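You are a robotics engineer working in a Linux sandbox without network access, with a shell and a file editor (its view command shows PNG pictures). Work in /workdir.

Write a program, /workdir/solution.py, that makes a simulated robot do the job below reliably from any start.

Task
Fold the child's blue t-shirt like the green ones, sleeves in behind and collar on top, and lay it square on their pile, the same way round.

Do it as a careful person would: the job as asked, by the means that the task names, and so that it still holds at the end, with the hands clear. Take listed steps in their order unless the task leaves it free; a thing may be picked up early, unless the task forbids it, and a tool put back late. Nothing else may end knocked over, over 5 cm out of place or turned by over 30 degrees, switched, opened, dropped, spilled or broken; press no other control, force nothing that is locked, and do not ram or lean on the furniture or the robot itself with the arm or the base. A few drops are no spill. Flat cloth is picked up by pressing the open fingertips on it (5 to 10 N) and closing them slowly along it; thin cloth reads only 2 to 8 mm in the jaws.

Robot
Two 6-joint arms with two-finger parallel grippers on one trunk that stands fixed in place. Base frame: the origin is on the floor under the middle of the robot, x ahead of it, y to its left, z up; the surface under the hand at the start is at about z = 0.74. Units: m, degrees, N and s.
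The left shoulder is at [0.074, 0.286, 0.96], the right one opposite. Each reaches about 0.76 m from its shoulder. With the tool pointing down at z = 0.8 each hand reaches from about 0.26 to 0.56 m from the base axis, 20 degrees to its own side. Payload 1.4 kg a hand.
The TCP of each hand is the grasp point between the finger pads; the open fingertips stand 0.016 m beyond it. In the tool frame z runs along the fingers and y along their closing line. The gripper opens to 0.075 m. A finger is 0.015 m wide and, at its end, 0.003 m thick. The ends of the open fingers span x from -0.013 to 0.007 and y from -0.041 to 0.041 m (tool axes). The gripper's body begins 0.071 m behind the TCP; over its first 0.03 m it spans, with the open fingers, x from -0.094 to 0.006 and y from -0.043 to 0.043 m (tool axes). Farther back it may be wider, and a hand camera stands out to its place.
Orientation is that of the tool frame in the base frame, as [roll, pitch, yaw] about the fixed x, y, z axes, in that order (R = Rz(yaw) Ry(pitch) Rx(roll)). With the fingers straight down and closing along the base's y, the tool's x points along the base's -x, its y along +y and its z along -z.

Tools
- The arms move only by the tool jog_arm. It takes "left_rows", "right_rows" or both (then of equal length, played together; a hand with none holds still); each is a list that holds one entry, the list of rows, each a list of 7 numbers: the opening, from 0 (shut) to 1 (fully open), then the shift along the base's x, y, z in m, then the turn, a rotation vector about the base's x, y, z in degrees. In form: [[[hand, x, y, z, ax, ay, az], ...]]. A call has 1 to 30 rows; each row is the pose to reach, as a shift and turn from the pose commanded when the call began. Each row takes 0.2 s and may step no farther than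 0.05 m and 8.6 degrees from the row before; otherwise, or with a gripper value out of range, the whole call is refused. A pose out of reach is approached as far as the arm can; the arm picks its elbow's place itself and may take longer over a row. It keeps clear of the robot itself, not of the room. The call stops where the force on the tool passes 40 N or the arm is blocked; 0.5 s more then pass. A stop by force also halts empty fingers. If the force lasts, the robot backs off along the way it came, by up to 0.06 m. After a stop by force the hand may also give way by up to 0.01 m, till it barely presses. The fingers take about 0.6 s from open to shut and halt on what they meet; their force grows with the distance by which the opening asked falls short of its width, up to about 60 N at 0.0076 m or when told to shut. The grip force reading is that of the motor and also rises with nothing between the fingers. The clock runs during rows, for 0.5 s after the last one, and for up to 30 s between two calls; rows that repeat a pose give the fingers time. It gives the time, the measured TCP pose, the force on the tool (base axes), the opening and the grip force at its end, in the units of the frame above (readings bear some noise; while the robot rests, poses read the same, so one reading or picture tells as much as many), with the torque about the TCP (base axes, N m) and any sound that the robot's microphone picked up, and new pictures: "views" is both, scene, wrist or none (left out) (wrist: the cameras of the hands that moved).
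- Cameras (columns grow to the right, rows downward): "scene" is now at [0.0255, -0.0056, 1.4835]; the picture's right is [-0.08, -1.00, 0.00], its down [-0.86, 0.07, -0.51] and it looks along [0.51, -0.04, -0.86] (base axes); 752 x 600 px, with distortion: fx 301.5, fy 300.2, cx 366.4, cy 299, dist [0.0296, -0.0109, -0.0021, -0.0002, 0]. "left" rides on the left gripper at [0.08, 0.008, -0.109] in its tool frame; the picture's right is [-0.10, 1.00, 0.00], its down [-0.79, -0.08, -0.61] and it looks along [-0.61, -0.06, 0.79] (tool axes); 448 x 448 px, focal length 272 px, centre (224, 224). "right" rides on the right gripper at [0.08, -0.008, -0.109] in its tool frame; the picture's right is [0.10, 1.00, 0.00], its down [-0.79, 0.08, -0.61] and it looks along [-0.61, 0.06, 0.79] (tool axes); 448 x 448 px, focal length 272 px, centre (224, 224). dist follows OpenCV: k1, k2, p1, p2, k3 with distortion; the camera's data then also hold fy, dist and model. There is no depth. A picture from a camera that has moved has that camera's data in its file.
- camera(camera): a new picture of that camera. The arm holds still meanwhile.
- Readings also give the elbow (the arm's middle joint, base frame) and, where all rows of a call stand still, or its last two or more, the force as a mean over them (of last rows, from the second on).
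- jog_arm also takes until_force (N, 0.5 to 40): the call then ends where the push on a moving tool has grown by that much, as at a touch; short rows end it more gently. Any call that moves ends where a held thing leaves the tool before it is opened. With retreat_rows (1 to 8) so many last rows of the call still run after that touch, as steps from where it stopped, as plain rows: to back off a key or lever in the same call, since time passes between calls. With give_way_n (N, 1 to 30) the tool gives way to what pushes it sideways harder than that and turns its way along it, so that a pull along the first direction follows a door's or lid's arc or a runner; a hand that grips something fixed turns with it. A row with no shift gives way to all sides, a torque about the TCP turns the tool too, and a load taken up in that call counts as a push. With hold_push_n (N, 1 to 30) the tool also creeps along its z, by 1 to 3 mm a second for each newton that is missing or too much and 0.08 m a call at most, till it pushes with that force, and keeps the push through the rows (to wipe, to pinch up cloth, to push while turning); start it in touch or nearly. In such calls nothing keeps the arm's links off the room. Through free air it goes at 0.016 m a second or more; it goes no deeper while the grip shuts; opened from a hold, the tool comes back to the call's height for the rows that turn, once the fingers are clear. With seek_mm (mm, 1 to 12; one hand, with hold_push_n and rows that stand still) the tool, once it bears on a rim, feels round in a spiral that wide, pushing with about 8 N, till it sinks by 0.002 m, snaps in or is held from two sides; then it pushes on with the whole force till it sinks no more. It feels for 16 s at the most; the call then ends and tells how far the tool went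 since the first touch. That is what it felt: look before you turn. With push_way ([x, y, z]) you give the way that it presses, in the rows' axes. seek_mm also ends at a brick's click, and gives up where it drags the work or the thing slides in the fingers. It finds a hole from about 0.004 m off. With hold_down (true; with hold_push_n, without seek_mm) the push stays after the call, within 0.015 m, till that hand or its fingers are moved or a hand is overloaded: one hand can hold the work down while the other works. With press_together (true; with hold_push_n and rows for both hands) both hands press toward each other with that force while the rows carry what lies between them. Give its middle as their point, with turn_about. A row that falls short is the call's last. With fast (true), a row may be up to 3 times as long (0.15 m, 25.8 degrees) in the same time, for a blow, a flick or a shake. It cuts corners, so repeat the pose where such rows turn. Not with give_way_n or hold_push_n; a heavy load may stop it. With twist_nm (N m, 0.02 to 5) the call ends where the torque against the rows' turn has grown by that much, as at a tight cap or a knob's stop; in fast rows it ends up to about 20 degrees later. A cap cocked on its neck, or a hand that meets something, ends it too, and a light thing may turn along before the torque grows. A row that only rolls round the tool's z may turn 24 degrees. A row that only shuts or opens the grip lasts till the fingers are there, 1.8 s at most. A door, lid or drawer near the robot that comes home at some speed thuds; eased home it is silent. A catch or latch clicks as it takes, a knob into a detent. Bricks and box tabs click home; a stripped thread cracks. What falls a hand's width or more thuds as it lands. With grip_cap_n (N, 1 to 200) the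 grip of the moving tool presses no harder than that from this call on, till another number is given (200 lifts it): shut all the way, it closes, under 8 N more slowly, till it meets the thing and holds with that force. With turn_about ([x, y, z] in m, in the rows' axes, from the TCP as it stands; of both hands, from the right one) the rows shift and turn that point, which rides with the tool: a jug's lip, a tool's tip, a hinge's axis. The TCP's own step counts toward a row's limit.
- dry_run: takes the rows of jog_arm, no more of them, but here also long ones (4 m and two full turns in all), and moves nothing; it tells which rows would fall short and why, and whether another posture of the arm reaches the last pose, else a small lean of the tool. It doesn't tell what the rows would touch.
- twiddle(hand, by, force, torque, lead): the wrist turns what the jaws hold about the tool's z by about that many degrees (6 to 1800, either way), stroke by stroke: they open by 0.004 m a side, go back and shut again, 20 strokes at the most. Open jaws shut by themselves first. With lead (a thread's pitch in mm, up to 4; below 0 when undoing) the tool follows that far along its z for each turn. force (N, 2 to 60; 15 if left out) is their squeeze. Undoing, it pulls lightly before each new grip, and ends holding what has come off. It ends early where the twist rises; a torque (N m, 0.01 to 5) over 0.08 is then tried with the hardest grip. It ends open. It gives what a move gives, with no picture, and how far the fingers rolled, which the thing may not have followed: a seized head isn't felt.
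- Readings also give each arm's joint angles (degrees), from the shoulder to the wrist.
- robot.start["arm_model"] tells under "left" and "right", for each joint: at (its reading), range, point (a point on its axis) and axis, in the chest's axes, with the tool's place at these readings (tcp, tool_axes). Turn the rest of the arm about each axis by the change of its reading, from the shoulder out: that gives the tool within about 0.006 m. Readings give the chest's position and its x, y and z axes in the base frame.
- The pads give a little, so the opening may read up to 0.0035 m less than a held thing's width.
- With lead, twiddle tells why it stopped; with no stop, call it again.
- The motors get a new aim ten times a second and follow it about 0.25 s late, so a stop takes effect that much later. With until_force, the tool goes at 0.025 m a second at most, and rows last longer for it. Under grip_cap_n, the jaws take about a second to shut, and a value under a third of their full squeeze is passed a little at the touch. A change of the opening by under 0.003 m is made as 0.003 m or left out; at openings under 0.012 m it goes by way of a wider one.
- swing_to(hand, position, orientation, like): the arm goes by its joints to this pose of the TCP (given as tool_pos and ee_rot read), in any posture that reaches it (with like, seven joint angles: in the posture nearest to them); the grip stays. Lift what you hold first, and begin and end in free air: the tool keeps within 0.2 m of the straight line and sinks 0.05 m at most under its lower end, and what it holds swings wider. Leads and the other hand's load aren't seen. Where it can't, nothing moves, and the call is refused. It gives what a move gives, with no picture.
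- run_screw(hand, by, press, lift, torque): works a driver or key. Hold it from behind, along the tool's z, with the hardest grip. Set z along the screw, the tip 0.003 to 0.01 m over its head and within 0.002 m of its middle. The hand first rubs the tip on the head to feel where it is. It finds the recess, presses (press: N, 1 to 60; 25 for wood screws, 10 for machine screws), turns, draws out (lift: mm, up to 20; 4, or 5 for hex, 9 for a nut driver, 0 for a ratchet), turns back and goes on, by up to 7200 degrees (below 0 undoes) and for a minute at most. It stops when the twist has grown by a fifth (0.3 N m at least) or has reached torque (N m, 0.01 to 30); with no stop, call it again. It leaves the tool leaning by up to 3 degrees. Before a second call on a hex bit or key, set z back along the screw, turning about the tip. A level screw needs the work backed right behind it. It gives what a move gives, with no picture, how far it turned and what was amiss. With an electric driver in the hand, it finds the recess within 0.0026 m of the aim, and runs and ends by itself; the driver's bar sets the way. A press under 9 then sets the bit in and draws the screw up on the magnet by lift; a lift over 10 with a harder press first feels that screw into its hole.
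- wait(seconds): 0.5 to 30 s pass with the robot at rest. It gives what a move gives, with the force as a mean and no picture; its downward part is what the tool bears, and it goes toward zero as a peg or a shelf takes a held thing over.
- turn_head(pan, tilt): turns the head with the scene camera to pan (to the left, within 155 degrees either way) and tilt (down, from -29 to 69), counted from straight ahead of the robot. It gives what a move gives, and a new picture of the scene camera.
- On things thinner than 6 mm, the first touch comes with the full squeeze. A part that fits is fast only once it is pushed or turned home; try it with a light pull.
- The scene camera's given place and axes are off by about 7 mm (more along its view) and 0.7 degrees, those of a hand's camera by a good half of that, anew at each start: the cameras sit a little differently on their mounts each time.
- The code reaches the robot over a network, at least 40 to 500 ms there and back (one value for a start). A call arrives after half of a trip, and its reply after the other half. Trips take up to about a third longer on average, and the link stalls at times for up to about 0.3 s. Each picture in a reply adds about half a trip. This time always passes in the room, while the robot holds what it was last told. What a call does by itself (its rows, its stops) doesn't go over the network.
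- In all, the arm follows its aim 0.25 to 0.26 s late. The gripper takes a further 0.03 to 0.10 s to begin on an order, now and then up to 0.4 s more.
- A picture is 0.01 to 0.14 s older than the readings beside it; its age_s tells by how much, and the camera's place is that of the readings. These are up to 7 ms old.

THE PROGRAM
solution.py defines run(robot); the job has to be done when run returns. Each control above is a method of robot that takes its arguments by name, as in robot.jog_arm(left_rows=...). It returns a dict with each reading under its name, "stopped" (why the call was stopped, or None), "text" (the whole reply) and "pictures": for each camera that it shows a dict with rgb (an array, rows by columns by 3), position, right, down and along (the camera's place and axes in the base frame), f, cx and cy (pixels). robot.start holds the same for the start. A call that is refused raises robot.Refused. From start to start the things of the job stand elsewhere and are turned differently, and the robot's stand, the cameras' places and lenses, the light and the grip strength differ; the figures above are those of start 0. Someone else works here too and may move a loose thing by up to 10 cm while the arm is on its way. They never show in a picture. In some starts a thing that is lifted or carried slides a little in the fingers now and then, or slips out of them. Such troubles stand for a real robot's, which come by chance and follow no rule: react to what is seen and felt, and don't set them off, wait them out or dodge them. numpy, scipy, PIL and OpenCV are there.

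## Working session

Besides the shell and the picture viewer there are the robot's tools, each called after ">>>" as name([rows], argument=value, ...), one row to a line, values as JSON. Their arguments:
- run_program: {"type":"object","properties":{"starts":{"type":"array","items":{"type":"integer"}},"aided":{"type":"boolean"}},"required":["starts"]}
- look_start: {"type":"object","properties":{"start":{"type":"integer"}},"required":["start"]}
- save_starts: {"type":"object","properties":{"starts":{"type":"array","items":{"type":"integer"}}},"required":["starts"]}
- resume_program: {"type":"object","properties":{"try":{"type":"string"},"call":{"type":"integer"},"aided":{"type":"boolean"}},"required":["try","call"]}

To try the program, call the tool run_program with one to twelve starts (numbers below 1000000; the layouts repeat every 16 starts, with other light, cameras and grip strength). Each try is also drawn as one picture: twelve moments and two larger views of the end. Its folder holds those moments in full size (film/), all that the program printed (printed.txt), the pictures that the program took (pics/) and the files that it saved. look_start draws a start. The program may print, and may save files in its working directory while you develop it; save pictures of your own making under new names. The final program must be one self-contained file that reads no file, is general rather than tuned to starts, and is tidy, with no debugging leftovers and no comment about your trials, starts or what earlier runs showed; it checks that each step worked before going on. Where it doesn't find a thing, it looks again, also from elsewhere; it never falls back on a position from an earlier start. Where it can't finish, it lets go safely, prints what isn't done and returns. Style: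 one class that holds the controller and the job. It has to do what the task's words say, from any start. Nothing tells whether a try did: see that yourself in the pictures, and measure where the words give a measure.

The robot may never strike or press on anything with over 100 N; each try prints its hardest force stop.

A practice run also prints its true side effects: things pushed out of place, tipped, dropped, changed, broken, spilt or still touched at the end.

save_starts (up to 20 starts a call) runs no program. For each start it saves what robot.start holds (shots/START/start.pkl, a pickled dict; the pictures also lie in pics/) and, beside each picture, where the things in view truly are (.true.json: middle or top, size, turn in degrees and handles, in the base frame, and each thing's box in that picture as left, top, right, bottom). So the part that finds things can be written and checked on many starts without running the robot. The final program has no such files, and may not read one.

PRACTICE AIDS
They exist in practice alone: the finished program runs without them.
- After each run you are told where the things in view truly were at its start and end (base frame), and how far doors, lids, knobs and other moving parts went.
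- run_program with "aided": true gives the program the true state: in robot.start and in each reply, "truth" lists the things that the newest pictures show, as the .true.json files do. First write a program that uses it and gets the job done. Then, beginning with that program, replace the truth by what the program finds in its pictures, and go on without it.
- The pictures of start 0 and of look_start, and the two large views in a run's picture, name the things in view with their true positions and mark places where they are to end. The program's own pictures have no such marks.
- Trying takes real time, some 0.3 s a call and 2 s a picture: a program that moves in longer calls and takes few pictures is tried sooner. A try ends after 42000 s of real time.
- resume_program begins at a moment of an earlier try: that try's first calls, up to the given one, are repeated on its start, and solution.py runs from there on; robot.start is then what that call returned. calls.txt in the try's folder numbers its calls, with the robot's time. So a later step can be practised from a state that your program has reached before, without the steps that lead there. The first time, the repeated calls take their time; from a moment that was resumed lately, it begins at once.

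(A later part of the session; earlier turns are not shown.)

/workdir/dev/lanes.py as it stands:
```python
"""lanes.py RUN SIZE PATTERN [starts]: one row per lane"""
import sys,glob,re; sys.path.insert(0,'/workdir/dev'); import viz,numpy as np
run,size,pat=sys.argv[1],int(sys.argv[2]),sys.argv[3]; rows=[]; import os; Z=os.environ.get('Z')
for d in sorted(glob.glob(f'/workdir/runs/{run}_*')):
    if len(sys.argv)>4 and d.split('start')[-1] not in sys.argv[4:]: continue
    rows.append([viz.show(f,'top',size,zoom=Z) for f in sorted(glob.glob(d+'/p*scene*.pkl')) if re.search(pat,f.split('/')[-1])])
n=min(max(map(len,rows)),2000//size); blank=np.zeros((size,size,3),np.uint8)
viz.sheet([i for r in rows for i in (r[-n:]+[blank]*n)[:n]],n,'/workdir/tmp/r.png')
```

View /workdir/tmp/r.png

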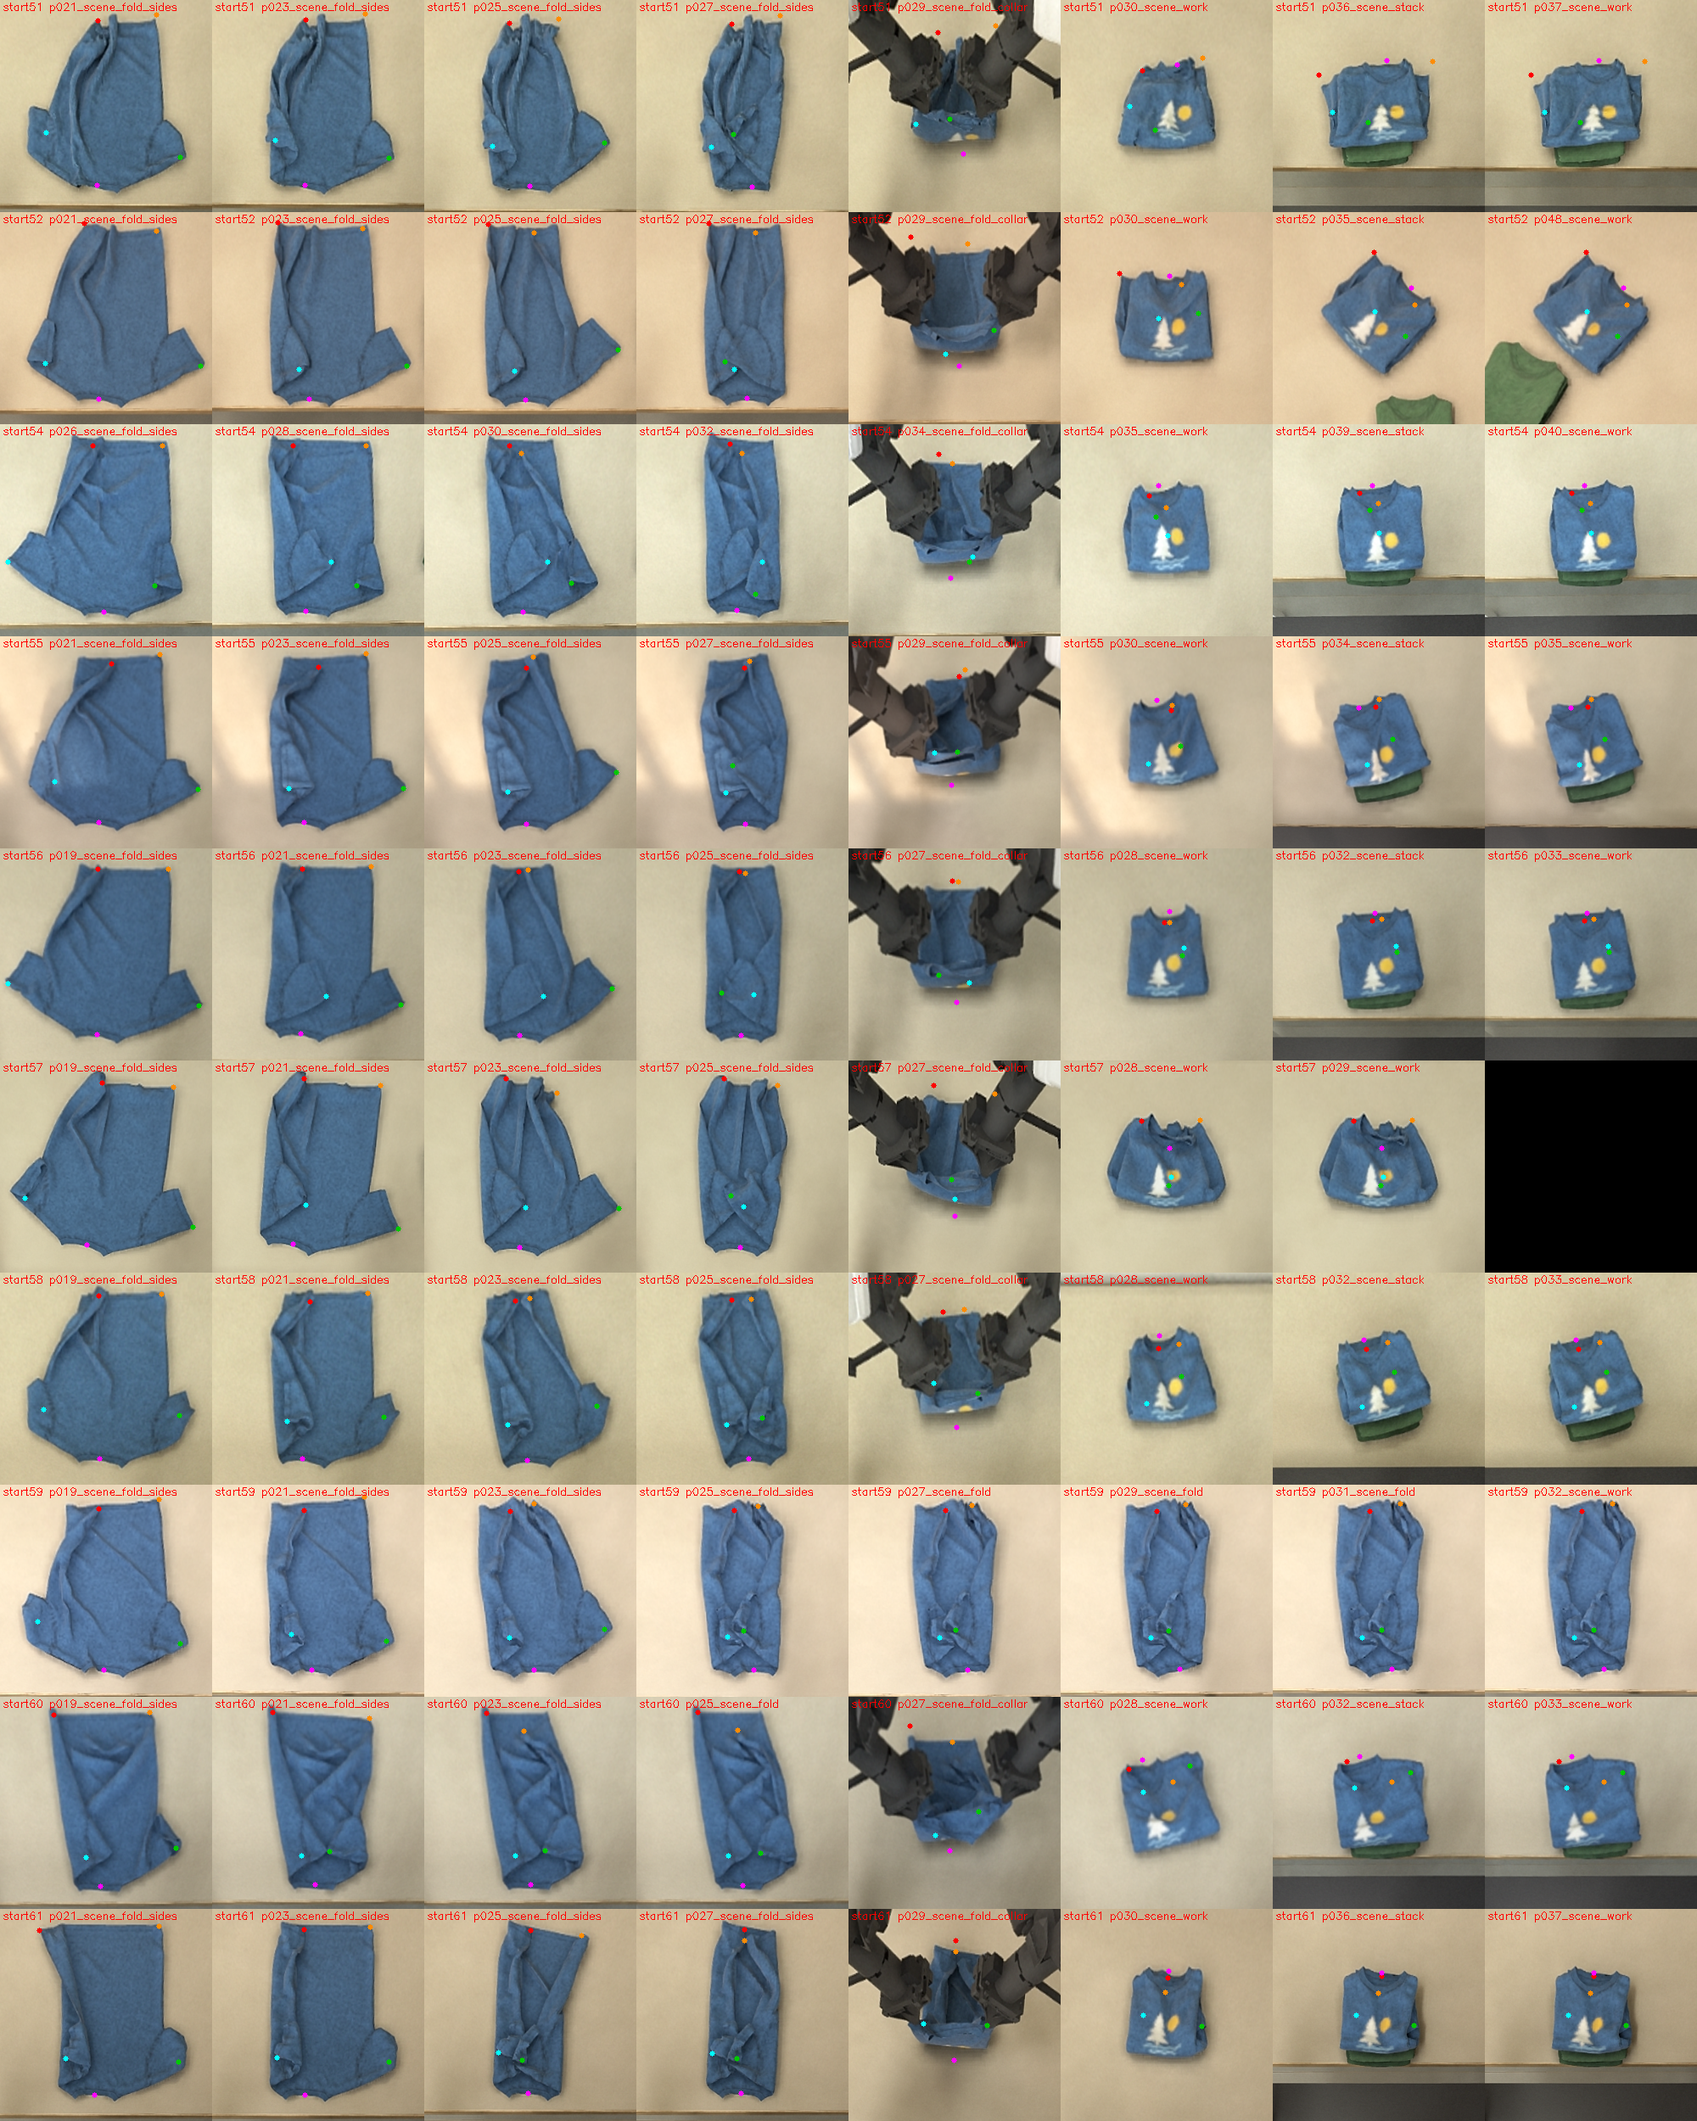

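```bash
cd /workdir; ls runs/035_start52/*.pkl | xargs -n1 basename | tr '\n' ' '
```

```text
p001_scene_prepare.pkl p008_scene_find_shirt.pkl p009_scene_find_shirt.pkl p011_scene_bring_pile.pkl p013_scene_find_shirt.pkl p015_scene_turn_over.pkl p016_scene_find_shirt.pkl p018_scene_turn_over.pkl p019_scene_find_shirt.pkl p021_scene_fold_sides.pkl p023_scene_fold_sides.pkl p025_scene_fold_sides.pkl p027_scene_fold_sides.pkl p029_scene_fold_collar.pkl p030_scene_work.pkl p032_scene_bring_pile.pkl p034_scene_bring_pile.pkl p035_scene_stack.pkl p037_scene_bring_pile.pkl p039_scene_bring_pile.pkl p041_scene_bring_pile.pkl p043_scene_bring_pile.pkl p045_scene_bring_pile.pkl p047_scene_bring_pile.pkl p048_scene_work.pkl p050_scene_bring_pile.pkl p051_scene_bring_pile.pkl p052_scene_bring_pile.pkl p053_scene_bring_pile.pkl p054_scene_bring_pile.pkl p055_scene_bring_pile.pkl state.pkl 
```

```bash
cd /workdir; f() { sed 's/np.float64//g; s/array//g; s/Place(centre=//g; s/\(\.[0-9][0-9][0-9]\)[0-9]*/\1/g' | cut -c1-$1; }; sed -n '/^FOLD_SIDES/,$p' runs/035_start59/log.txt | grep "pinch" | f 170; echo;  sed -n '/^FOLD_SIDES/,/^FOLD_COLLAR  9/p' runs/035_start60/log.txt | grep "pinch" | f 170; echo; sed -n '/^FOLD_COLLAR/,$p' runs/035_start52/log.txt | grep -v "^rest<" | f 190 | head -60; python dev/lanes.py 035 250 'find_shirt' 48 50 54 60
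```

```text
pinch<fold_collar t=177.5 w=1825 |l [0.31  0.109 0.843] e[-1  2  1] F[0 1 1] w41.3 |r [ 0.299 -0.099  0.842] e[-1 -2  0] F[0 0 2] w41.0
pinch<fold_collar t=178.9 w=1830 |l [0.321 0.071 0.76 ] e[0 2 0] F[0 0 3] w41.3 |r [ 0.31  -0.062  0.761] e[ 1 -3  1] F[ 0 -1  2] w41.0
pinch<fold_collar t=181.7 w=1887 |l [0.328 0.064 0.747] e[ 14 -11  10] F[0 0 3] w0.0 |r [ 0.314 -0.052  0.75 ] e[12 13 12] F[ 1 -1  5] w2.0
pinch<fold_collar t=201.0 w=2111 |l [0.312 0.128 0.857] e[ 1  1 -1] F[-3  1  1] w41.0 |r [ 0.298 -0.115  0.86 ] e[-2  0  2] F[-5 -3  0] w41.0
pinch<fold_collar t=202.6 w=2117 |l [0.325 0.07  0.761] e[-1  0  1] F[0 1 2] w41.0 |r [ 0.314 -0.054  0.763] e[0 1 3] F[-1  0  2] w41.0
pinch<fold_collar t=205.4 w=2195 |l [0.331 0.065 0.747] e[ 12 -11  10] F[1 0 3] w0.0 |r [ 0.317 -0.05   0.749] e[10 12 12] F[2 0 5] w3.1
pinch<fold_collar t=224.8 w=2449 |l [0.307 0.129 0.858] e[-2  2  0] F[-2  2 -1] w41.0 |r [ 0.315 -0.12   0.857] e[ 0  2 -1] F[-5 -3 -1] w41.0
pinch<fold_collar t=226.3 w=2455 |l [0.325 0.069 0.761] e[2 0 1] F[1 0 2] w41.0 |r [ 0.332 -0.063  0.762] e[1 0 2] F[0 1 2] w41.0
pinch<fold_collar t=229.2 w=2527 |l [0.329 0.066 0.746] e[12 -9  8] F[1 0 3] w0.0 |r [ 0.336 -0.058  0.749] e[12 11 12] F[1 0 4] w3.1

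pinch<fold_collar t=171.1 w=1792 |l [0.279 0.121 0.859] e[1 1 1] F[-4  2 -1] w41.0 |r [ 0.314 -0.15   0.859] e[-1  0  1] F[4 0 0] w41.3
pinch<fold_collar t=172.8 w=1798 |l [0.278 0.062 0.761] e[2 0 1] F[-1  0  2] w41.0 |r [ 0.332 -0.095  0.762] e[2 0 2] F[1 0 2] w41.3
pinch<fold_collar t=176.7 w=1875 |l [0.292 0.05  0.754] e[ 21 -18  16] F[ 1 -1  6] w0.0 |r [ 0.336 -0.091  0.747] e[13 10 10] F[0 1 4] w3.5
pinch<fold_collar t=197.4 w=2161 |l [0.281 0.147 0.876] e[-1  0  2] F[-2  0  2] w41.0 |r [ 0.315 -0.173  0.874] e[-1 -2  0] F[-6 -1  0] w41.5
pinch<fold_collar t=199.4 w=2170 |l [0.292 0.072 0.761] e[1 1 1] F[2 1 1] w41.0 |r [ 0.338 -0.098  0.761] e[0 1 1] F[1 0 2] w41.5
pinch<fold_collar t=202.7 w=2259 |l [0.305 0.062 0.752] e[ 19 -15  14] F[1 0 7] w2.0 |r [ 0.343 -0.095  0.748] e[12  9 10] F[4 2 4] w3.7

FOLD_COLLAR  0.607
   pic30 truth [[0.746, 0.125, 0.75], [0.719, -0.027, 0.749], [0.649, -0.067, 0.749], [0.637, 0.03, 0.745], [0.741, 0.003, 0.742]] 0.32 0.775 [([0.49, -0.382], -3.0), ([0.488, -0.382], -6.0)
FIND_PILE  ([ 0.492, -0.387]), heading=(-4.048))
MEASURE  (([0.639, 0.019]), heading=(3.522)), ([0.217, 0.228]), (0.869))
push_pile<g t=252.1 w=2668 |r [ 0.516 -0.526  0.824] e[ 1 -1  2] F[0 0 2] w74.6
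push_pile<g t=259.6 w=2717 |r [ 0.414 -0.126  0.75 ] e[ 0  1 -2] F[ 4  1 -2] w74.6
push_pile<g t=261.4 w=2719 |r [ 0.413 -0.127  0.838] e[-1 -1 -4] F[-4 -2 -2] w74.6
PUSH_PILE [([0.376, 0.003]), heading=(3.522))] ([0.376, 0.003]), heading=(2.007))
   pic32 truth [[0.841, 0.098, 0.75], [0.713, -0.003, 0.749], [0.637, 0.022, 0.749], [0.695, 0.096, 0.745], [0.754, 0.006, 0.742]] 0.32 0.777 []
FIND_PILE  ([ 0.49 , -0.011]), heading=(-10.094))
slide_pile<g t=269.8 w=2727 |r [ 0.492 -0.01   0.805] e[2 1 3] F[-10  -7  -1] w74.6
slide_pile<g t=273.3 w=2750 |r [0.385 0.011 0.782] e[19  7 12] F[10  5  3] w74.6
SLIDE_PILE [[([0.376, 0.003]), heading=(3.522))]] ([0.376, 0.003]), heading=(3.522))
   pic34 truth [[0.841, 0.098, 0.75], [0.713, -0.003, 0.749], [0.636, 0.021, 0.749], [0.695, 0.096, 0.745], [0.754, 0.006, 0.742]] 0.32 0.775 []
FIND_PILE  ([ 0.375, -0.003]), heading=(2.781))
FETCH_PILE  True
MEASURE  (([0.688, 0.087]), heading=(-43.410)), ([0.212, 0.233]), (0.878))
   pic35 truth [[0.841, 0.098, 0.75], [0.713, -0.003, 0.749], [0.636, 0.021, 0.749], [0.695, 0.096, 0.745], [0.754, 0.006, 0.742]] 0.32 0.775 []
FIND_PILE  ([ 0.375, -0.003]), heading=(2.524))
MEASURE  (([0.689, 0.087]), heading=(-41.886)), ([0.213, 0.232]), (0.872))
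slide_pile<g t=283.1 w=2762 |l [ 0.376 -0.003  0.804] e[ 2 -1  2] F[ 1 -1  1] w74.6
slide_pile<g t=290.1 w=2775 |l [0.497 0.263 0.779] e[-4 -6  9] F[-5 -1  4] w74.6
SLIDE_PILE [[([0.334, 0.082]), heading=(-41.886)), ([0.494, 0.261]), heading=(-41.886))]] ([0.494, 0.261]), heading=(-41.886))
   pic37 truth [[0.841, 0.098, 0.75], [0.713, -0.003, 0.749], [0.636, 0.021, 0.749], [0.695, 0.096, 0.745], [0.754, 0.006, 0.742]] 0.32 0.775 []
FIND_PILE  ([0.519, 0.253]), heading=(-8.561))
slide_pile<g t=298.4 w=2784 |l [0.519 0.252 0.804] e[0 0 2] F[-6  1  1] w74.6
slide_pile<g t=301.6 w=2789 |l [0.494 0.261 0.778] e[ 9 -3  8] F[8 0 2] w74.6
SLIDE_PILE [[([0.494, 0.261]), heading=(-41.886))]] ([0.494, 0.261]), heading=(-41.886))
   pic39 truth [[0.841, 0.098, 0.75], [0.713, -0.003, 0.749], [0.636, 0.021, 0.749], [0.695, 0.096, 0.745], [0.754, 0.006, 0.742]] 0.32 0.775 []
FIND_PILE  ([0.507, 0.256]), heading=(-13.364))
slide_pile<g t=309.2 w=2798 |l [0.508 0.256 0.805] e[1 0 3] F[2 0 1] w74.6
slide_pile<g t=312.3 w=2803 |l [0.497 0.262 0.778] e[12 -3  8] F[ 9 -2  1] w74.6
SLIDE_PILE [[([0.494, 0.261]), heading=(-41.886))]] ([0.494, 0.261]), heading=(-41.886))
   pic41 truth [[0.841, 0.098, 0.75], [0.713, -0.003, 0.749], [0.636, 0.021, 0.749], [0.695, 0.096, 0.745], [0.754, 0.006, 0.742]] 0.32 0.775 []
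FIND_PILE  ([0.505, 0.256]), heading=(-16.224))
slide_pile<g t=319.9 w=2811 |l [0.506 0.257 0.805] e[1 1 3] F[ 1 -2  1] w74.6
slide_pile<g t=323.0 w=2817 |l [0.497 0.262 0.778] e[11 -3  8] F[ 5 -1  2] w74.6
SLIDE_PILE [[([0.494, 0.261]), heading=(-41.886))]] ([0.494, 0.261]), heading=(-41.886))
   pic43 truth [[0.841, 0.098, 0.75], [0.713, -0.003, 0.749], [0.636, 0.021, 0.749], [0.695, 0.096, 0.745], [0.754, 0.006, 0.742]] 0.32 0.775 []
FIND_PILE  ([0.504, 0.256]), heading=(-17.193))
slide_pile<g t=330.6 w=2825 |l [0.505 0.257 0.805] e[1 1 3] F[0 0 2] w74.6
slide_pile<g t=333.4 w=2830 |l [0.496 0.263 0.778] e[11 -3  8] F[ 6 -1  2] w74.6
SLIDE_PILE [[([0.494, 0.261]), heading=(-41.886))]] ([0.494, 0.261]), heading=(-41.886))
   pic45 truth [[0.841, 0.098, 0.75], [0.713, -0.003, 0.749], [0.636, 0.021, 0.749], [0.695, 0.096, 0.745], [0.754, 0.006, 0.742]] 0.32 0.775 []
FIND_PILE  ([0.493, 0.261]), heading=(-24.109))
slide_pile<g t=341.0 w=2838 |l [0.494 0.262 0.804] e[1 0 2] F[0 0 1] w74.6
slide_pile<g t=343.8 w=2842 |l [0.502 0.26  0.779] e[ 6 -1  9] F[-3  1  2] w74.6
SLIDE_PILE [[([0.494, 0.261]), heading=(-41.886))]] ([0.494, 0.261]), heading=(-41.886))
   pic47 truth [[0.841, 0.098, 0.75], [0.713, -0.003, 0.749], [0.636, 0.021, 0.749], [0.695, 0.096, 0.745], [0.754, 0.006, 0.742]] 0.32 0.775 []
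FIND_PILE  ([0.493, 0.262]), heading=(-24.593))
FETCH_PILE  False
STACK  False
   pic48 truth [[0.841, 0.098, 0.75], [0.713, -0.003, 0.749], [0.636, 0.021, 0.749], [0.695, 0.096, 0.745], [0.754, 0.006, 0.742]] 0.32 0.775 []
FIND_PILE  ([0.493, 0.263]), heading=(-23.452))
slide_pile<g t=353.8 w=2854 |r [0.499 0.27  0.863] e[ 6  8 61] F[ 0 -1 10] w74.6
slide_pile<g t=355.5 w=2857 |r [0.498 0.27  0.856] e[  7 532  86] F[ 0 -1  8] w74.6
     > right hand out of reach, approached as far as the arm can: row 1 (row 1: the arm is stretched; short by 0.017 m and 2.0 degrees)
SLIDE_PILE [[([ 0.492, -0.302]), heading=(-3.015))]] ([ 0.492, -0.302]), heading=(-3.015))
   pic50 truth [[0.841, 0.098, 0.75], [0.713, -0.003, 0.749], [0.636, 0.021, 0.749], [0.695, 0.096, 0.745], [0.754, 0.006, 0.742]] 0.32 0.775 []
FIND_PILE  ([0.501, 0.264]), heading=(-25.323))
```

View /workdir/tmp/r.png

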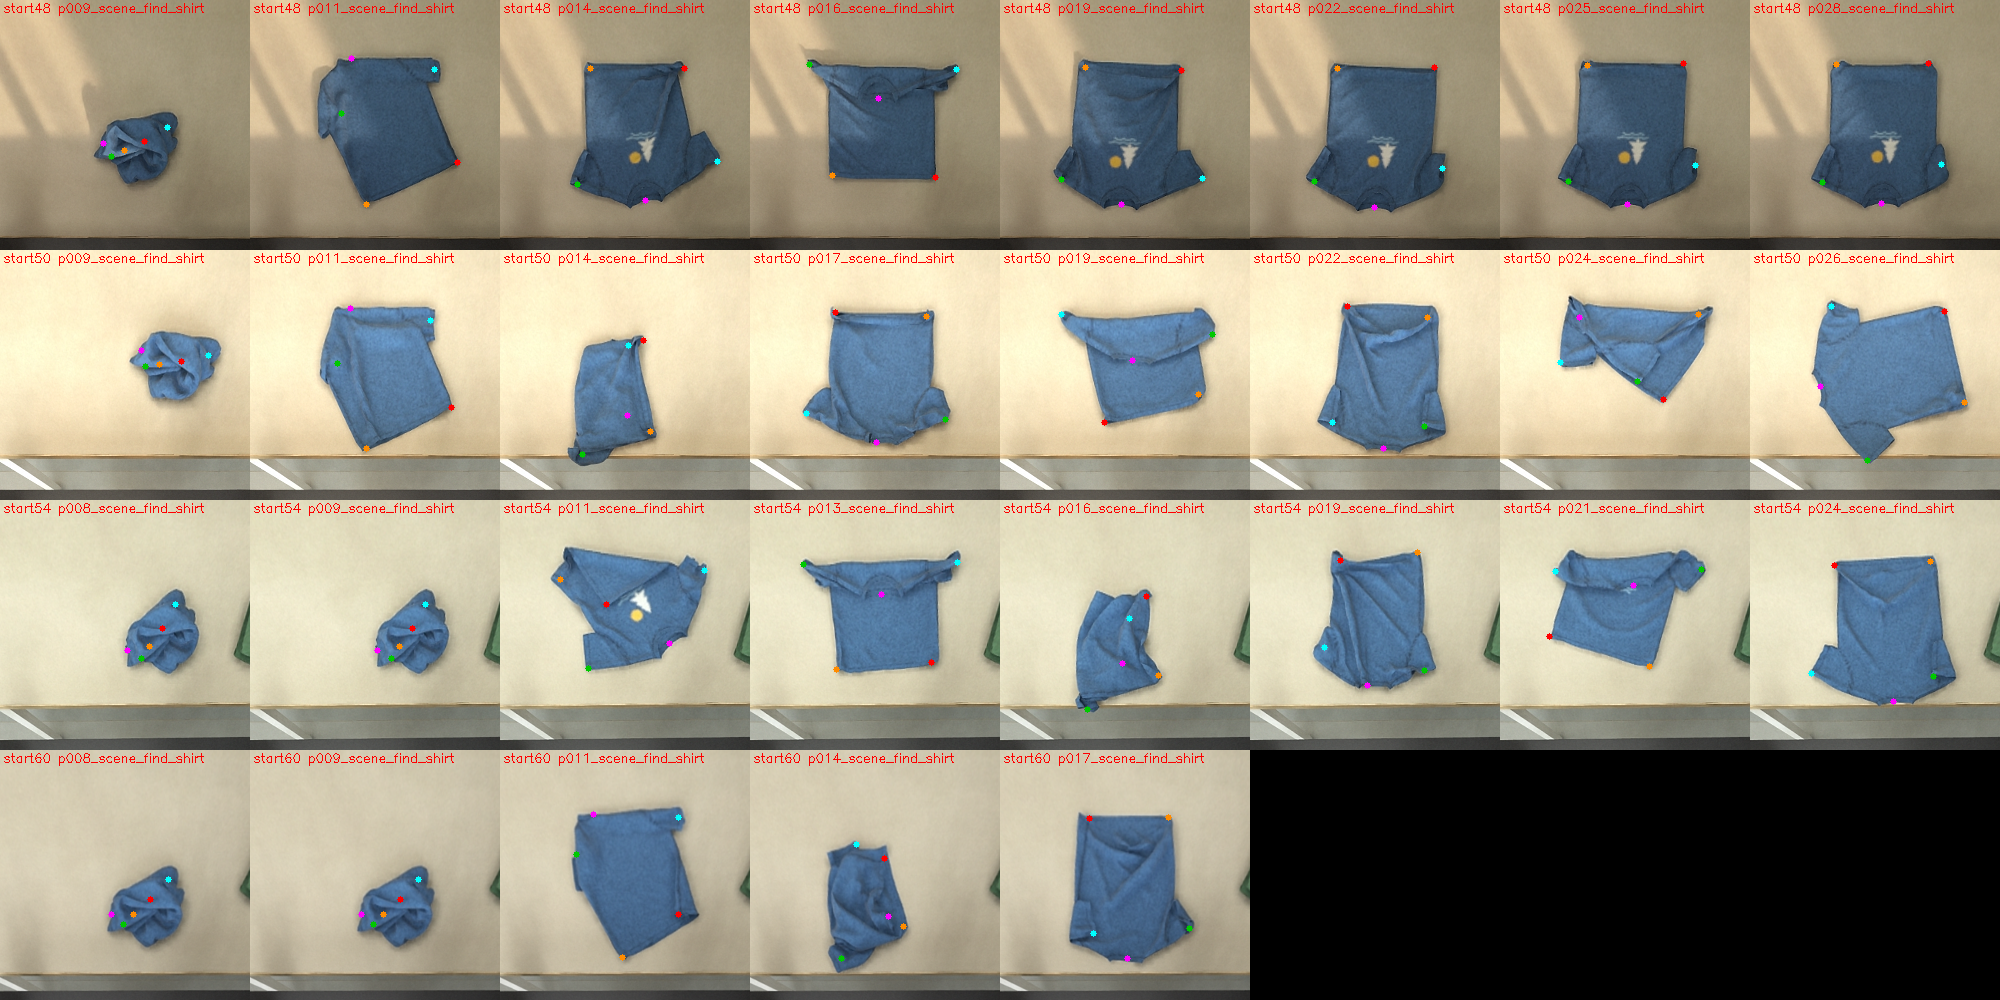

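```bash
cd /workdir; wc -l src/*.py; cat src/a_head.py src/b_arms.py
```

```text
  119 src/a_head.py
  237 src/b_arms.py
  189 src/c_sight.py
  144 src/d_fit.py
  149 src/e_spread.py
  127 src/f_fold.py
  153 src/g_pile.py
   65 src/h_job.py
 1183 total
"""Folds the blue t-shirt and lays it on the pile of green ones."""
import itertools
import math
import re
from collections import namedtuple

import cv2
import numpy as np
from scipy.ndimage import map_coordinates
from scipy.optimize import least_squares
from scipy.spatial.transform import Rotation

HANDS = ("left", "right")
SIDE = {"left": 1, "right": -1}
OTHER = {"left": "right", "right": "left"}
ARM_BASE = {"left": np.array([0.06, 0.3]), "right": np.array([0.06, -0.3])}
TABLE = 0.74
PILE_TOP = TABLE + 0.042
UP = np.array([0.0, 0.0, 1.0])
FINGERTIP = np.array([-0.003, 0.0, 0.016])
WRIST = np.array([-0.044, 0.0, -0.1663])
JAW = 0.075
# Balls (tool frame, radius) that cover fingers, gripper body, wrist and hand camera.
HAND_BALLS = np.array([
    [-0.004, 0, 0.004, 0.018], [-0.02, 0, -0.04, 0.04], [-0.044, 0, -0.085, 0.06],
    [-0.044, 0, -0.13, 0.035], [-0.044, 0, -0.166, 0.04], [0.085, 0, -0.112, 0.022],
    [0.04, 0, -0.12, 0.012]])

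# The shirt lying flat, as (toward the hem, across). One half: neck point, sleeve top, sleeve bottom, armpit, hem corner.
HALF_PATTERN = np.array([[-0.21, 0.05], [-0.122, 0.236], [-0.038, 0.197], [-0.045, 0.152], [0.213, 0.15]])
PATTERN = np.r_[HALF_PATTERN, HALF_PATTERN[::-1] * [1, -1], [[-0.195, 0]]]
NECK, SLEEVE, CUFF, ARMPIT, HEM = ([k, 9 - k] for k in range(5))
FOLD_COST = 0.12
HANG = 1.19
# Length and width of a folded shirt, and how far from the middle the sides are folded to give that width.
FOLDED = np.array([0.229, 0.189])
SLEEVE_FOLD = 0.097
HEM_FOLD = 0.089
VIEWS = [(0, 58), (-25, 62), (25, 62), (0, 45)]
TURNS = 8
ATTEMPTS = 3

# The middle of a folded shirt and the bearing of its collar.
Place = namedtuple("Place", "centre heading")


def norm(v):
    return np.linalg.norm(v, axis=-1)


def unit(degrees):
    return np.array([math.cos(math.radians(degrees)), math.sin(math.radians(degrees))])


def axes(heading):
    """Columns along and across the heading."""
    return np.c_[unit(heading), unit(heading + 90)]


def bearing(v):
    return math.degrees(math.atan2(v[1], v[0]))


def wrap(degrees, period=360):
    return (degrees + period / 2) % period - period / 2


def at(p, z):
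    return np.array([p[0], p[1], z])


def turn(axis, degrees):
    return cv2.Rodrigues(np.multiply(axis, math.radians(degrees)))[0]


def tool(heading=0.0, lean=0.0):
    """Fingers down, leant toward the heading and closing across it."""
    return turn(UP, heading) @ turn([0, 1, 0], -lean) @ np.diag([-1.0, 1, -1])


def project(cam, points):
    d = np.asarray(points, float) - cam["position"]
    z = np.maximum(d @ np.array(cam["along"]), 1e-3)
    x, y = d @ np.array(cam["right"]) / z, d @ np.array(cam["down"]) / z
    if "dist" in cam:
        k1, k2, p1, p2, k3 = cam["dist"]
        r2 = np.minimum(x * x + y * y, 4)
        g = 1 + k1 * r2 + k2 * r2 ** 2 + k3 * r2 ** 3
        x, y = (x * g + 2 * p1 * x * y + p2 * (r2 + 2 * x * x),
                y * g + p1 * (r2 + 2 * y * y) + 2 * p2 * x * y)
    return np.stack([cam["cx"] + cam["f"] * x, cam["cy"] + cam.get("fy", cam["f"]) * y], -1)


def on_plane(cam, pixels, z):
    lens = np.array([[cam["f"], 0, cam["cx"]], [0, cam.get("fy", cam["f"]), cam["cy"]], [0, 0, 1.0]])
    xy = cv2.undistortPoints(np.asarray(pixels, float).reshape(-1, 1, 2), lens,
                             np.array(cam.get("dist", np.zeros(5)), float)).reshape(-1, 2)
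    ray = xy[:, :1] * cam["right"] + xy[:, 1:] * cam["down"] + cam["along"]
    length = (z - cam["position"][2]) / np.minimum(ray[:, 2], -0.05)
    return (cam["position"] + ray * length[:, None])[:, :2]


class ShirtFolder:
    """Controller and job."""

    def __init__(self, robot):
        self.robot = robot
        self.reading = robot.start
        self.opening = {hand: 1.0 for hand in HANDS}
        self.tip_offset = {hand: np.zeros(3) for hand in HANDS}
        self.camera_error = np.zeros(6)
        self.aim = {}
        for hand in HANDS:
            self.adopt(hand)
        self.table = self.pile = self.home = self.cam = None
        self.origin, self.heading = None, 0.0
        self.released = {hand: np.zeros(2) for hand in HANDS}
        self.random = np.random.default_rng(0)

    # ---------------------------------------------------------------- arm model

    @staticmethod
    def azimuth(hand, p):
        return bearing(np.asarray(p)[:2] - ARM_BASE[hand])

    @staticmethod
    def joints(hand, tip, frame):
        """The six joint angles for a fingertip pose, and how far the arm is stretched."""
        x, y, z = (tip + frame @ (WRIST - FINGERTIP) - at(ARM_BASE[hand], 0.96)).tolist()
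        swing = math.atan2(y, x)
        c, s = math.cos(swing), math.sin(swing)
        out, across, up = (np.array([[c, s, 0], [-s, c, 0], [0, 0, 1]]) @ frame).tolist()
        yaw, pitch = math.asin(max(-1, min(1, across[2]))), math.atan2(out[2], -up[2])
        c, s = math.cos(pitch), math.sin(pitch)
        roll = math.atan2(c * out[1] + s * up[1], -c * out[0] - s * up[0])
        r, h = math.hypot(x, y) - 0.02 - 0.074 * s, z + 0.074 * c
        stretch, upper, fore = math.hypot(r, h), 0.264, 0.2522
        d, line = max(0.05, min(stretch, upper + fore - 1e-6)), math.atan2(r, h)
        shoulder = line - math.acos((upper ** 2 + d * d - fore ** 2) / (2 * upper * d))
        elbow = line + math.acos((fore ** 2 + d * d - upper ** 2) / (2 * fore * d)) + 0.2402 - shoulder
        return np.degrees([swing, shoulder, elbow, math.pi - pitch - shoulder - elbow, yaw, roll]), stretch

    def slack(self, hand, tip, frame):
        """About how many degrees a pose lies inside the arm's limits."""
        q, stretch = self.joints(hand, tip, frame)
        return min((0.512 - stretch) * 500, 140 - abs(q[0]), 118 - q[1], q[1] + 88, 170 - q[2],
                   88 - abs(q[3]), 80 - abs(q[4]), 118 - abs(q[5]))

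    def leant(self, hand, tip, frame, margin=4, heading=None):
        """The frame, leant (outward, or toward a heading) no more than it takes to reach the tip."""
        axis = at(unit((self.azimuth(hand, tip) if heading is None else heading) - 90), 0)
        best, most = frame, -np.inf
        for lean in sorted(range(-60, 111, 2), key=lambda a: abs(a - 0.1)):
            candidate = turn(axis, lean) @ frame
            slack = self.slack(hand, tip, candidate)
            if slack >= margin:
                return candidate
            if slack > most:
                best, most = candidate, slack
        return best

    def balls(self, hand, tip, frame):
        """Balls that cover the hand and the arm."""
        q, _ = self.joints(hand, tip, frame)
        out = at(unit(q[0]), 0)

        def link(degrees):
            return out * np.sin(np.radians(degrees)) + UP * np.cos(np.radians(degrees))

        shoulder = at(ARM_BASE[hand], 0.96) + 0.02 * out
        elbow = shoulder + 0.264 * link(q[1])
        crook = elbow + 0.06 * link(q[1] + q[2] - 90)
        wrist = crook + 0.245 * link(q[1] + q[2])
        centres = tip + (HAND_BALLS[:, :3] - FINGERTIP) @ frame.T
        arm = [(centres[4] + 0.045 * link(q[1:4].sum() - 90), 0.04), (wrist, 0.048), (elbow, 0.05),
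               ((elbow + shoulder) / 2, 0.04)] + [(wrist + (crook - wrist) * k / 4, 0.04) for k in (1, 2, 3, 4)]
        return np.r_[np.c_[centres, HAND_BALLS[:, 3]], [[*centre, radius] for centre, radius in arm]]

    def clearance(self, poses):
        """The least room between the arms, the robot's mounting plate and the table."""
        left, right = (self.balls(hand, *poses.get(hand, self.aim[hand])[:2]) for hand in HANDS)
        both = np.r_[left[1:9], right[1:9]]
        arms = (norm(left[:, None, :3] - right[None, :, :3]) - left[:, None, 3] - right[None, :, 3]).min()
        plate = norm(np.maximum(np.abs(both[:, :3] - [0, 0, 0.87]) - [0.15, 0.41, 0.015], 0)) - both[:, 3]
        rear = np.r_[left[4:9], right[4:9]]
        return min(arms - 0.02, plate.min(), (rear[:, 2] - rear[:, 3]).min() - TABLE)

    # ---------------------------------------------------------------- moving

    def frame(self, hand):
        return Rotation.from_euler("xyz", self.reading[hand + "_ee_rot"], degrees=True).as_matrix()

    def tip(self, hand):
        return np.array(self.reading[hand + "_tool_pos"]) + self.frame(hand) @ FINGERTIP + self.tip_offset[hand]

    def holds(self, hand):
        return self.opening[hand] == 0 and 0.0008 < self.reading[hand + "_gripper_width"] < 0.025

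    def adopt(self, hand):
        self.aim[hand] = (self.tip(hand), self.frame(hand))

    def between(self, hand, a, b, share):
        """A pose on the way from a to b; big turns go round the way that the wrist can."""
        change = Rotation.from_matrix(b[1] @ a[1].T).as_rotvec(degrees=True)
        if norm(change) > 90:
            ends = [self.joints(hand, *pose[:2])[0][5] for pose in (a, b)]
            middle = self.joints(hand, (a[0] + b[0]) / 2, turn(change, 0.5) @ a[1])[0][5]
            if abs(middle - np.mean(ends)) > 100:
                change *= 1 - 360 / norm(change)
        return a[0] + (b[0] - a[0]) * share, turn(change, share) @ a[1], b[2]

    def rows(self, ways, step=0.047):
        """Cuts ways, lists of (tip, frame[, opening[, rows]]) for each hand, into reachable rows."""
        def count(a, b):
            shift = norm(b[0] - a[0] - (b[1] - a[1]) @ FINGERTIP)
            change = np.degrees(Rotation.from_matrix(b[1] @ a[1].T).magnitude())
            return int(np.ceil(max(shift / step, change / 8.3, 1)))

        rows = [{hand: (*self.aim[hand], self.opening[hand]) for hand in ways}]
        for stage in zip(*ways.values()):
            start, goal, least = rows[-1], {}, 1
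            for hand, (tip, frame, *more) in zip(ways, stage):
                opening = more[0] if more and more[0] is not None else start[hand][2]
                goal[hand] = (np.asarray(tip, float), self.leant(hand, tip, frame, 2), opening)
                least = max([least] + more[1:])
            n = max([least] + [count(start[hand], goal[hand]) for hand in ways])
            for k in range(1, n + 1):
                last, row = rows[-1], {}
                for hand in ways:
                    tip, frame, opening = self.between(hand, start[hand], goal[hand], k / n)
                    row[hand] = (tip, self.leant(hand, tip, frame, 1), opening)
                m = max(count(last[hand], row[hand]) for hand in ways)
                rows += [{hand: self.between(hand, last[hand], row[hand], j / m) for hand in ways}
                         for j in range(1, m + 1)]
        return rows[1:]

    def orders(self, rows):
        """The rows as the robot takes them."""
        orders = {}
        for hand in rows[0]:
            (tip0, frame0), table, last = self.aim[hand], [], np.zeros(3)
            for tip, frame, opening in (row[hand] for row in rows):
                change = Rotation.from_matrix(frame @ frame0.T).as_rotvec(degrees=True)
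                last = change * (1 - 360 / norm(change)) if norm(change - last) > 180 else change
                table.append([float(opening), *(tip - tip0 - (frame - frame0) @ FINGERTIP).tolist(), *last.tolist()])
            orders[hand + "_rows"] = [table]
        return orders

    def move(self, ways, step=0.047):
        """Plays the ways, less than half a turn in each call; tells whether the arms got through them."""
        rows = self.rows(ways, step)
        while rows:
            batch = list(itertools.takewhile(
                lambda row: all(np.trace(row[hand][1] @ self.aim[hand][1].T) > -0.9 for hand in row), rows[:30]))
            orders, rows = self.orders(batch), rows[len(batch):]
            for hand, (tip, frame, opening) in batch[-1].items():
                self.aim[hand], self.opening[hand] = (tip, frame), opening
            self.reading = self.robot.jog_arm(**orders)
            short = re.search(r"out of reach.*?row (\d+)", self.reading["text"])
            if self.reading["stopped"] or short and int(short[1]) < len(batch):
                for hand in ways:
                    self.adopt(hand)
                    if (width := self.reading[hand + "_gripper_width"]) > 0.012:
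                        self.opening[hand] = min(1.0, width / JAW)
                return False
        return True

    @staticmethod
    def rest_pose(hand):
        return np.array([0.2, 0.55 * SIDE[hand], 0.98]), tool(60 * SIDE[hand], 10)

    def way_to_rest(self, hand, tip, frame):
        high = max(tip[2] + 0.01, 0.87)
        middle, turned, _ = self.between(hand, (at(tip, high), frame, 0), (*self.rest_pose(hand), 0), 0.5)
        middle[0] = max(middle[0], 0.32)
        return [(at(tip, high), frame), (middle, turned), self.rest_pose(hand)]

    def rest(self, *hands):
        """Takes the hands up and out of the scene camera's view, one by one if they are in each other's way."""
        for group in [hands] + [[hand] for hand in hands] * 2:
            group = [hand for hand in group if norm(self.aim[hand][0] - self.rest_pose(hand)[0]) > 0.03]
            if group:
                self.move({hand: self.way_to_rest(hand, *self.aim[hand]) for hand in group})
        for hand in hands:
            if norm(self.tip(hand) - self.aim[hand][0]) > 0.006:
                self.adopt(hand)

    def is_free(self, ways):
        """Whether the arms can follow the ways without meeting the table, the robot or each other."""
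        rows = self.rows(ways)
        if any(self.clearance(row) < -0.01 or min(self.slack(hand, *row[hand][:2]) for hand in row) < -1
               for row in rows):
            return False
        stride = math.ceil(len(rows) / 29)
        sample = rows[stride - 1:-1:stride] + rows[-1:]
        try:
            return "fall short" not in self.robot.dry_run(**self.orders(sample))["text"]
        except self.robot.Refused:
            return False

    def grips(self, hand, p, closing, heading):
        """Poses that pinch at p with level fingertips, with their costs, best first.

        The jaws should close along the first bearing, and the hand should have the heading.
        """
        tip, found = at(p, TABLE), []
        for way, lean in itertools.product(self.azimuth(hand, p) + np.arange(-110, 111, 10), (0, 24)):
            frame = self.leant(hand, tip + 0.02 * UP, tool(way, lean), 5, way)
            camera = tip + frame @ (HAND_BALLS[5, :3] - FINGERTIP)
            if self.slack(hand, tip, frame) > 2 and camera[2] - HAND_BALLS[5, 3] > TABLE + 0.003:
                cost = abs(wrap(way + 90 - closing, 180)) + 0.3 * abs(wrap(way - heading)) + 40 * (1 + frame[2, 2])
                found.append((cost, (tip, frame)))
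        return sorted(found, key=lambda grip: grip[0])

    def way_to(self, hand, tip, frame, opening):
        near, turned, _ = self.between(hand, (*self.aim[hand], opening), (tip, frame, opening), 0.8)
        middle, halfway, _ = self.between(hand, (*self.aim[hand], opening), (tip, frame, opening), 0.45)
        high = max(0.89, tip[2] + 0.1)
        return [(np.maximum(middle, [0.32, -1, high]), halfway, opening), (np.maximum(near, [0.28, -1, high]), turned),
                (tip + 0.07 * UP, frame), (tip + 0.02 * UP, frame)]

    def pressed(self, hand, tip, push):
        """Where to aim so that the soft arm presses on the tip's place with about that force."""
        depth = push * norm(tip[:2] - ARM_BASE[hand]) / 170
        return tip - at(unit(self.azimuth(hand, tip)), 0) * (0.65 * depth + 0.004) + UP * (0.003 - depth)

    def can_pinch(self, poses, then):
        """Whether the hands can pinch at the poses and go on along their ways."""
        return self.is_free({hand: self.way_to(hand, tip, frame, 0.5) + [(self.pressed(hand, tip, 5), frame, None, 3)]
                             + then[hand] for hand, (tip, frame) in poses.items()})

    def pinch(self, poses, opening=0.5, push=5.0):
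        """Presses the open fingertips on the cloth and shuts them slowly along it; tells whether all hands hold."""
        ways = {hand: self.way_to(hand, tip, frame, opening) for hand, (tip, frame) in poses.items()}
        if not self.move(ways) or self.has_moved(self.blue):
            return False
        for hand, (tip, frame) in poses.items():
            widths = [opening] * 2 + [opening * max(k, 0) / 6 for k in range(6, -2, -1)]
            ways[hand] = [(self.pressed(hand, tip, 0), frame)] + [
                (self.pressed(hand, tip, push) + 0.0025 * UP * (k % 2), frame, width) for k, width in enumerate(widths)]
        return self.move(ways) and all(map(self.holds, poses))

    def carry(self, ways, step=0.047):
        """Moves what the hands hold; tells whether they got through with it."""
        return self.move(ways, step) and all(map(self.holds, ways))

    def let_go(self, sweeps, opening=0.22):
        """Opens a little, strokes the cloth's edge flat along each hand's sweep and goes to rest."""
        ways = {}
        for hand, sweep in sweeps.items():
            tip, frame = self.aim[hand]
            end = tip + at(sweep, 0.002)
            ways[hand] = [(tip, frame, opening, 2), (end, frame, None, 2)] + self.way_to_rest(hand, end, frame)
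            self.released[hand] = tip[:2]
        self.move(ways)
        self.rest(*sweeps)
```

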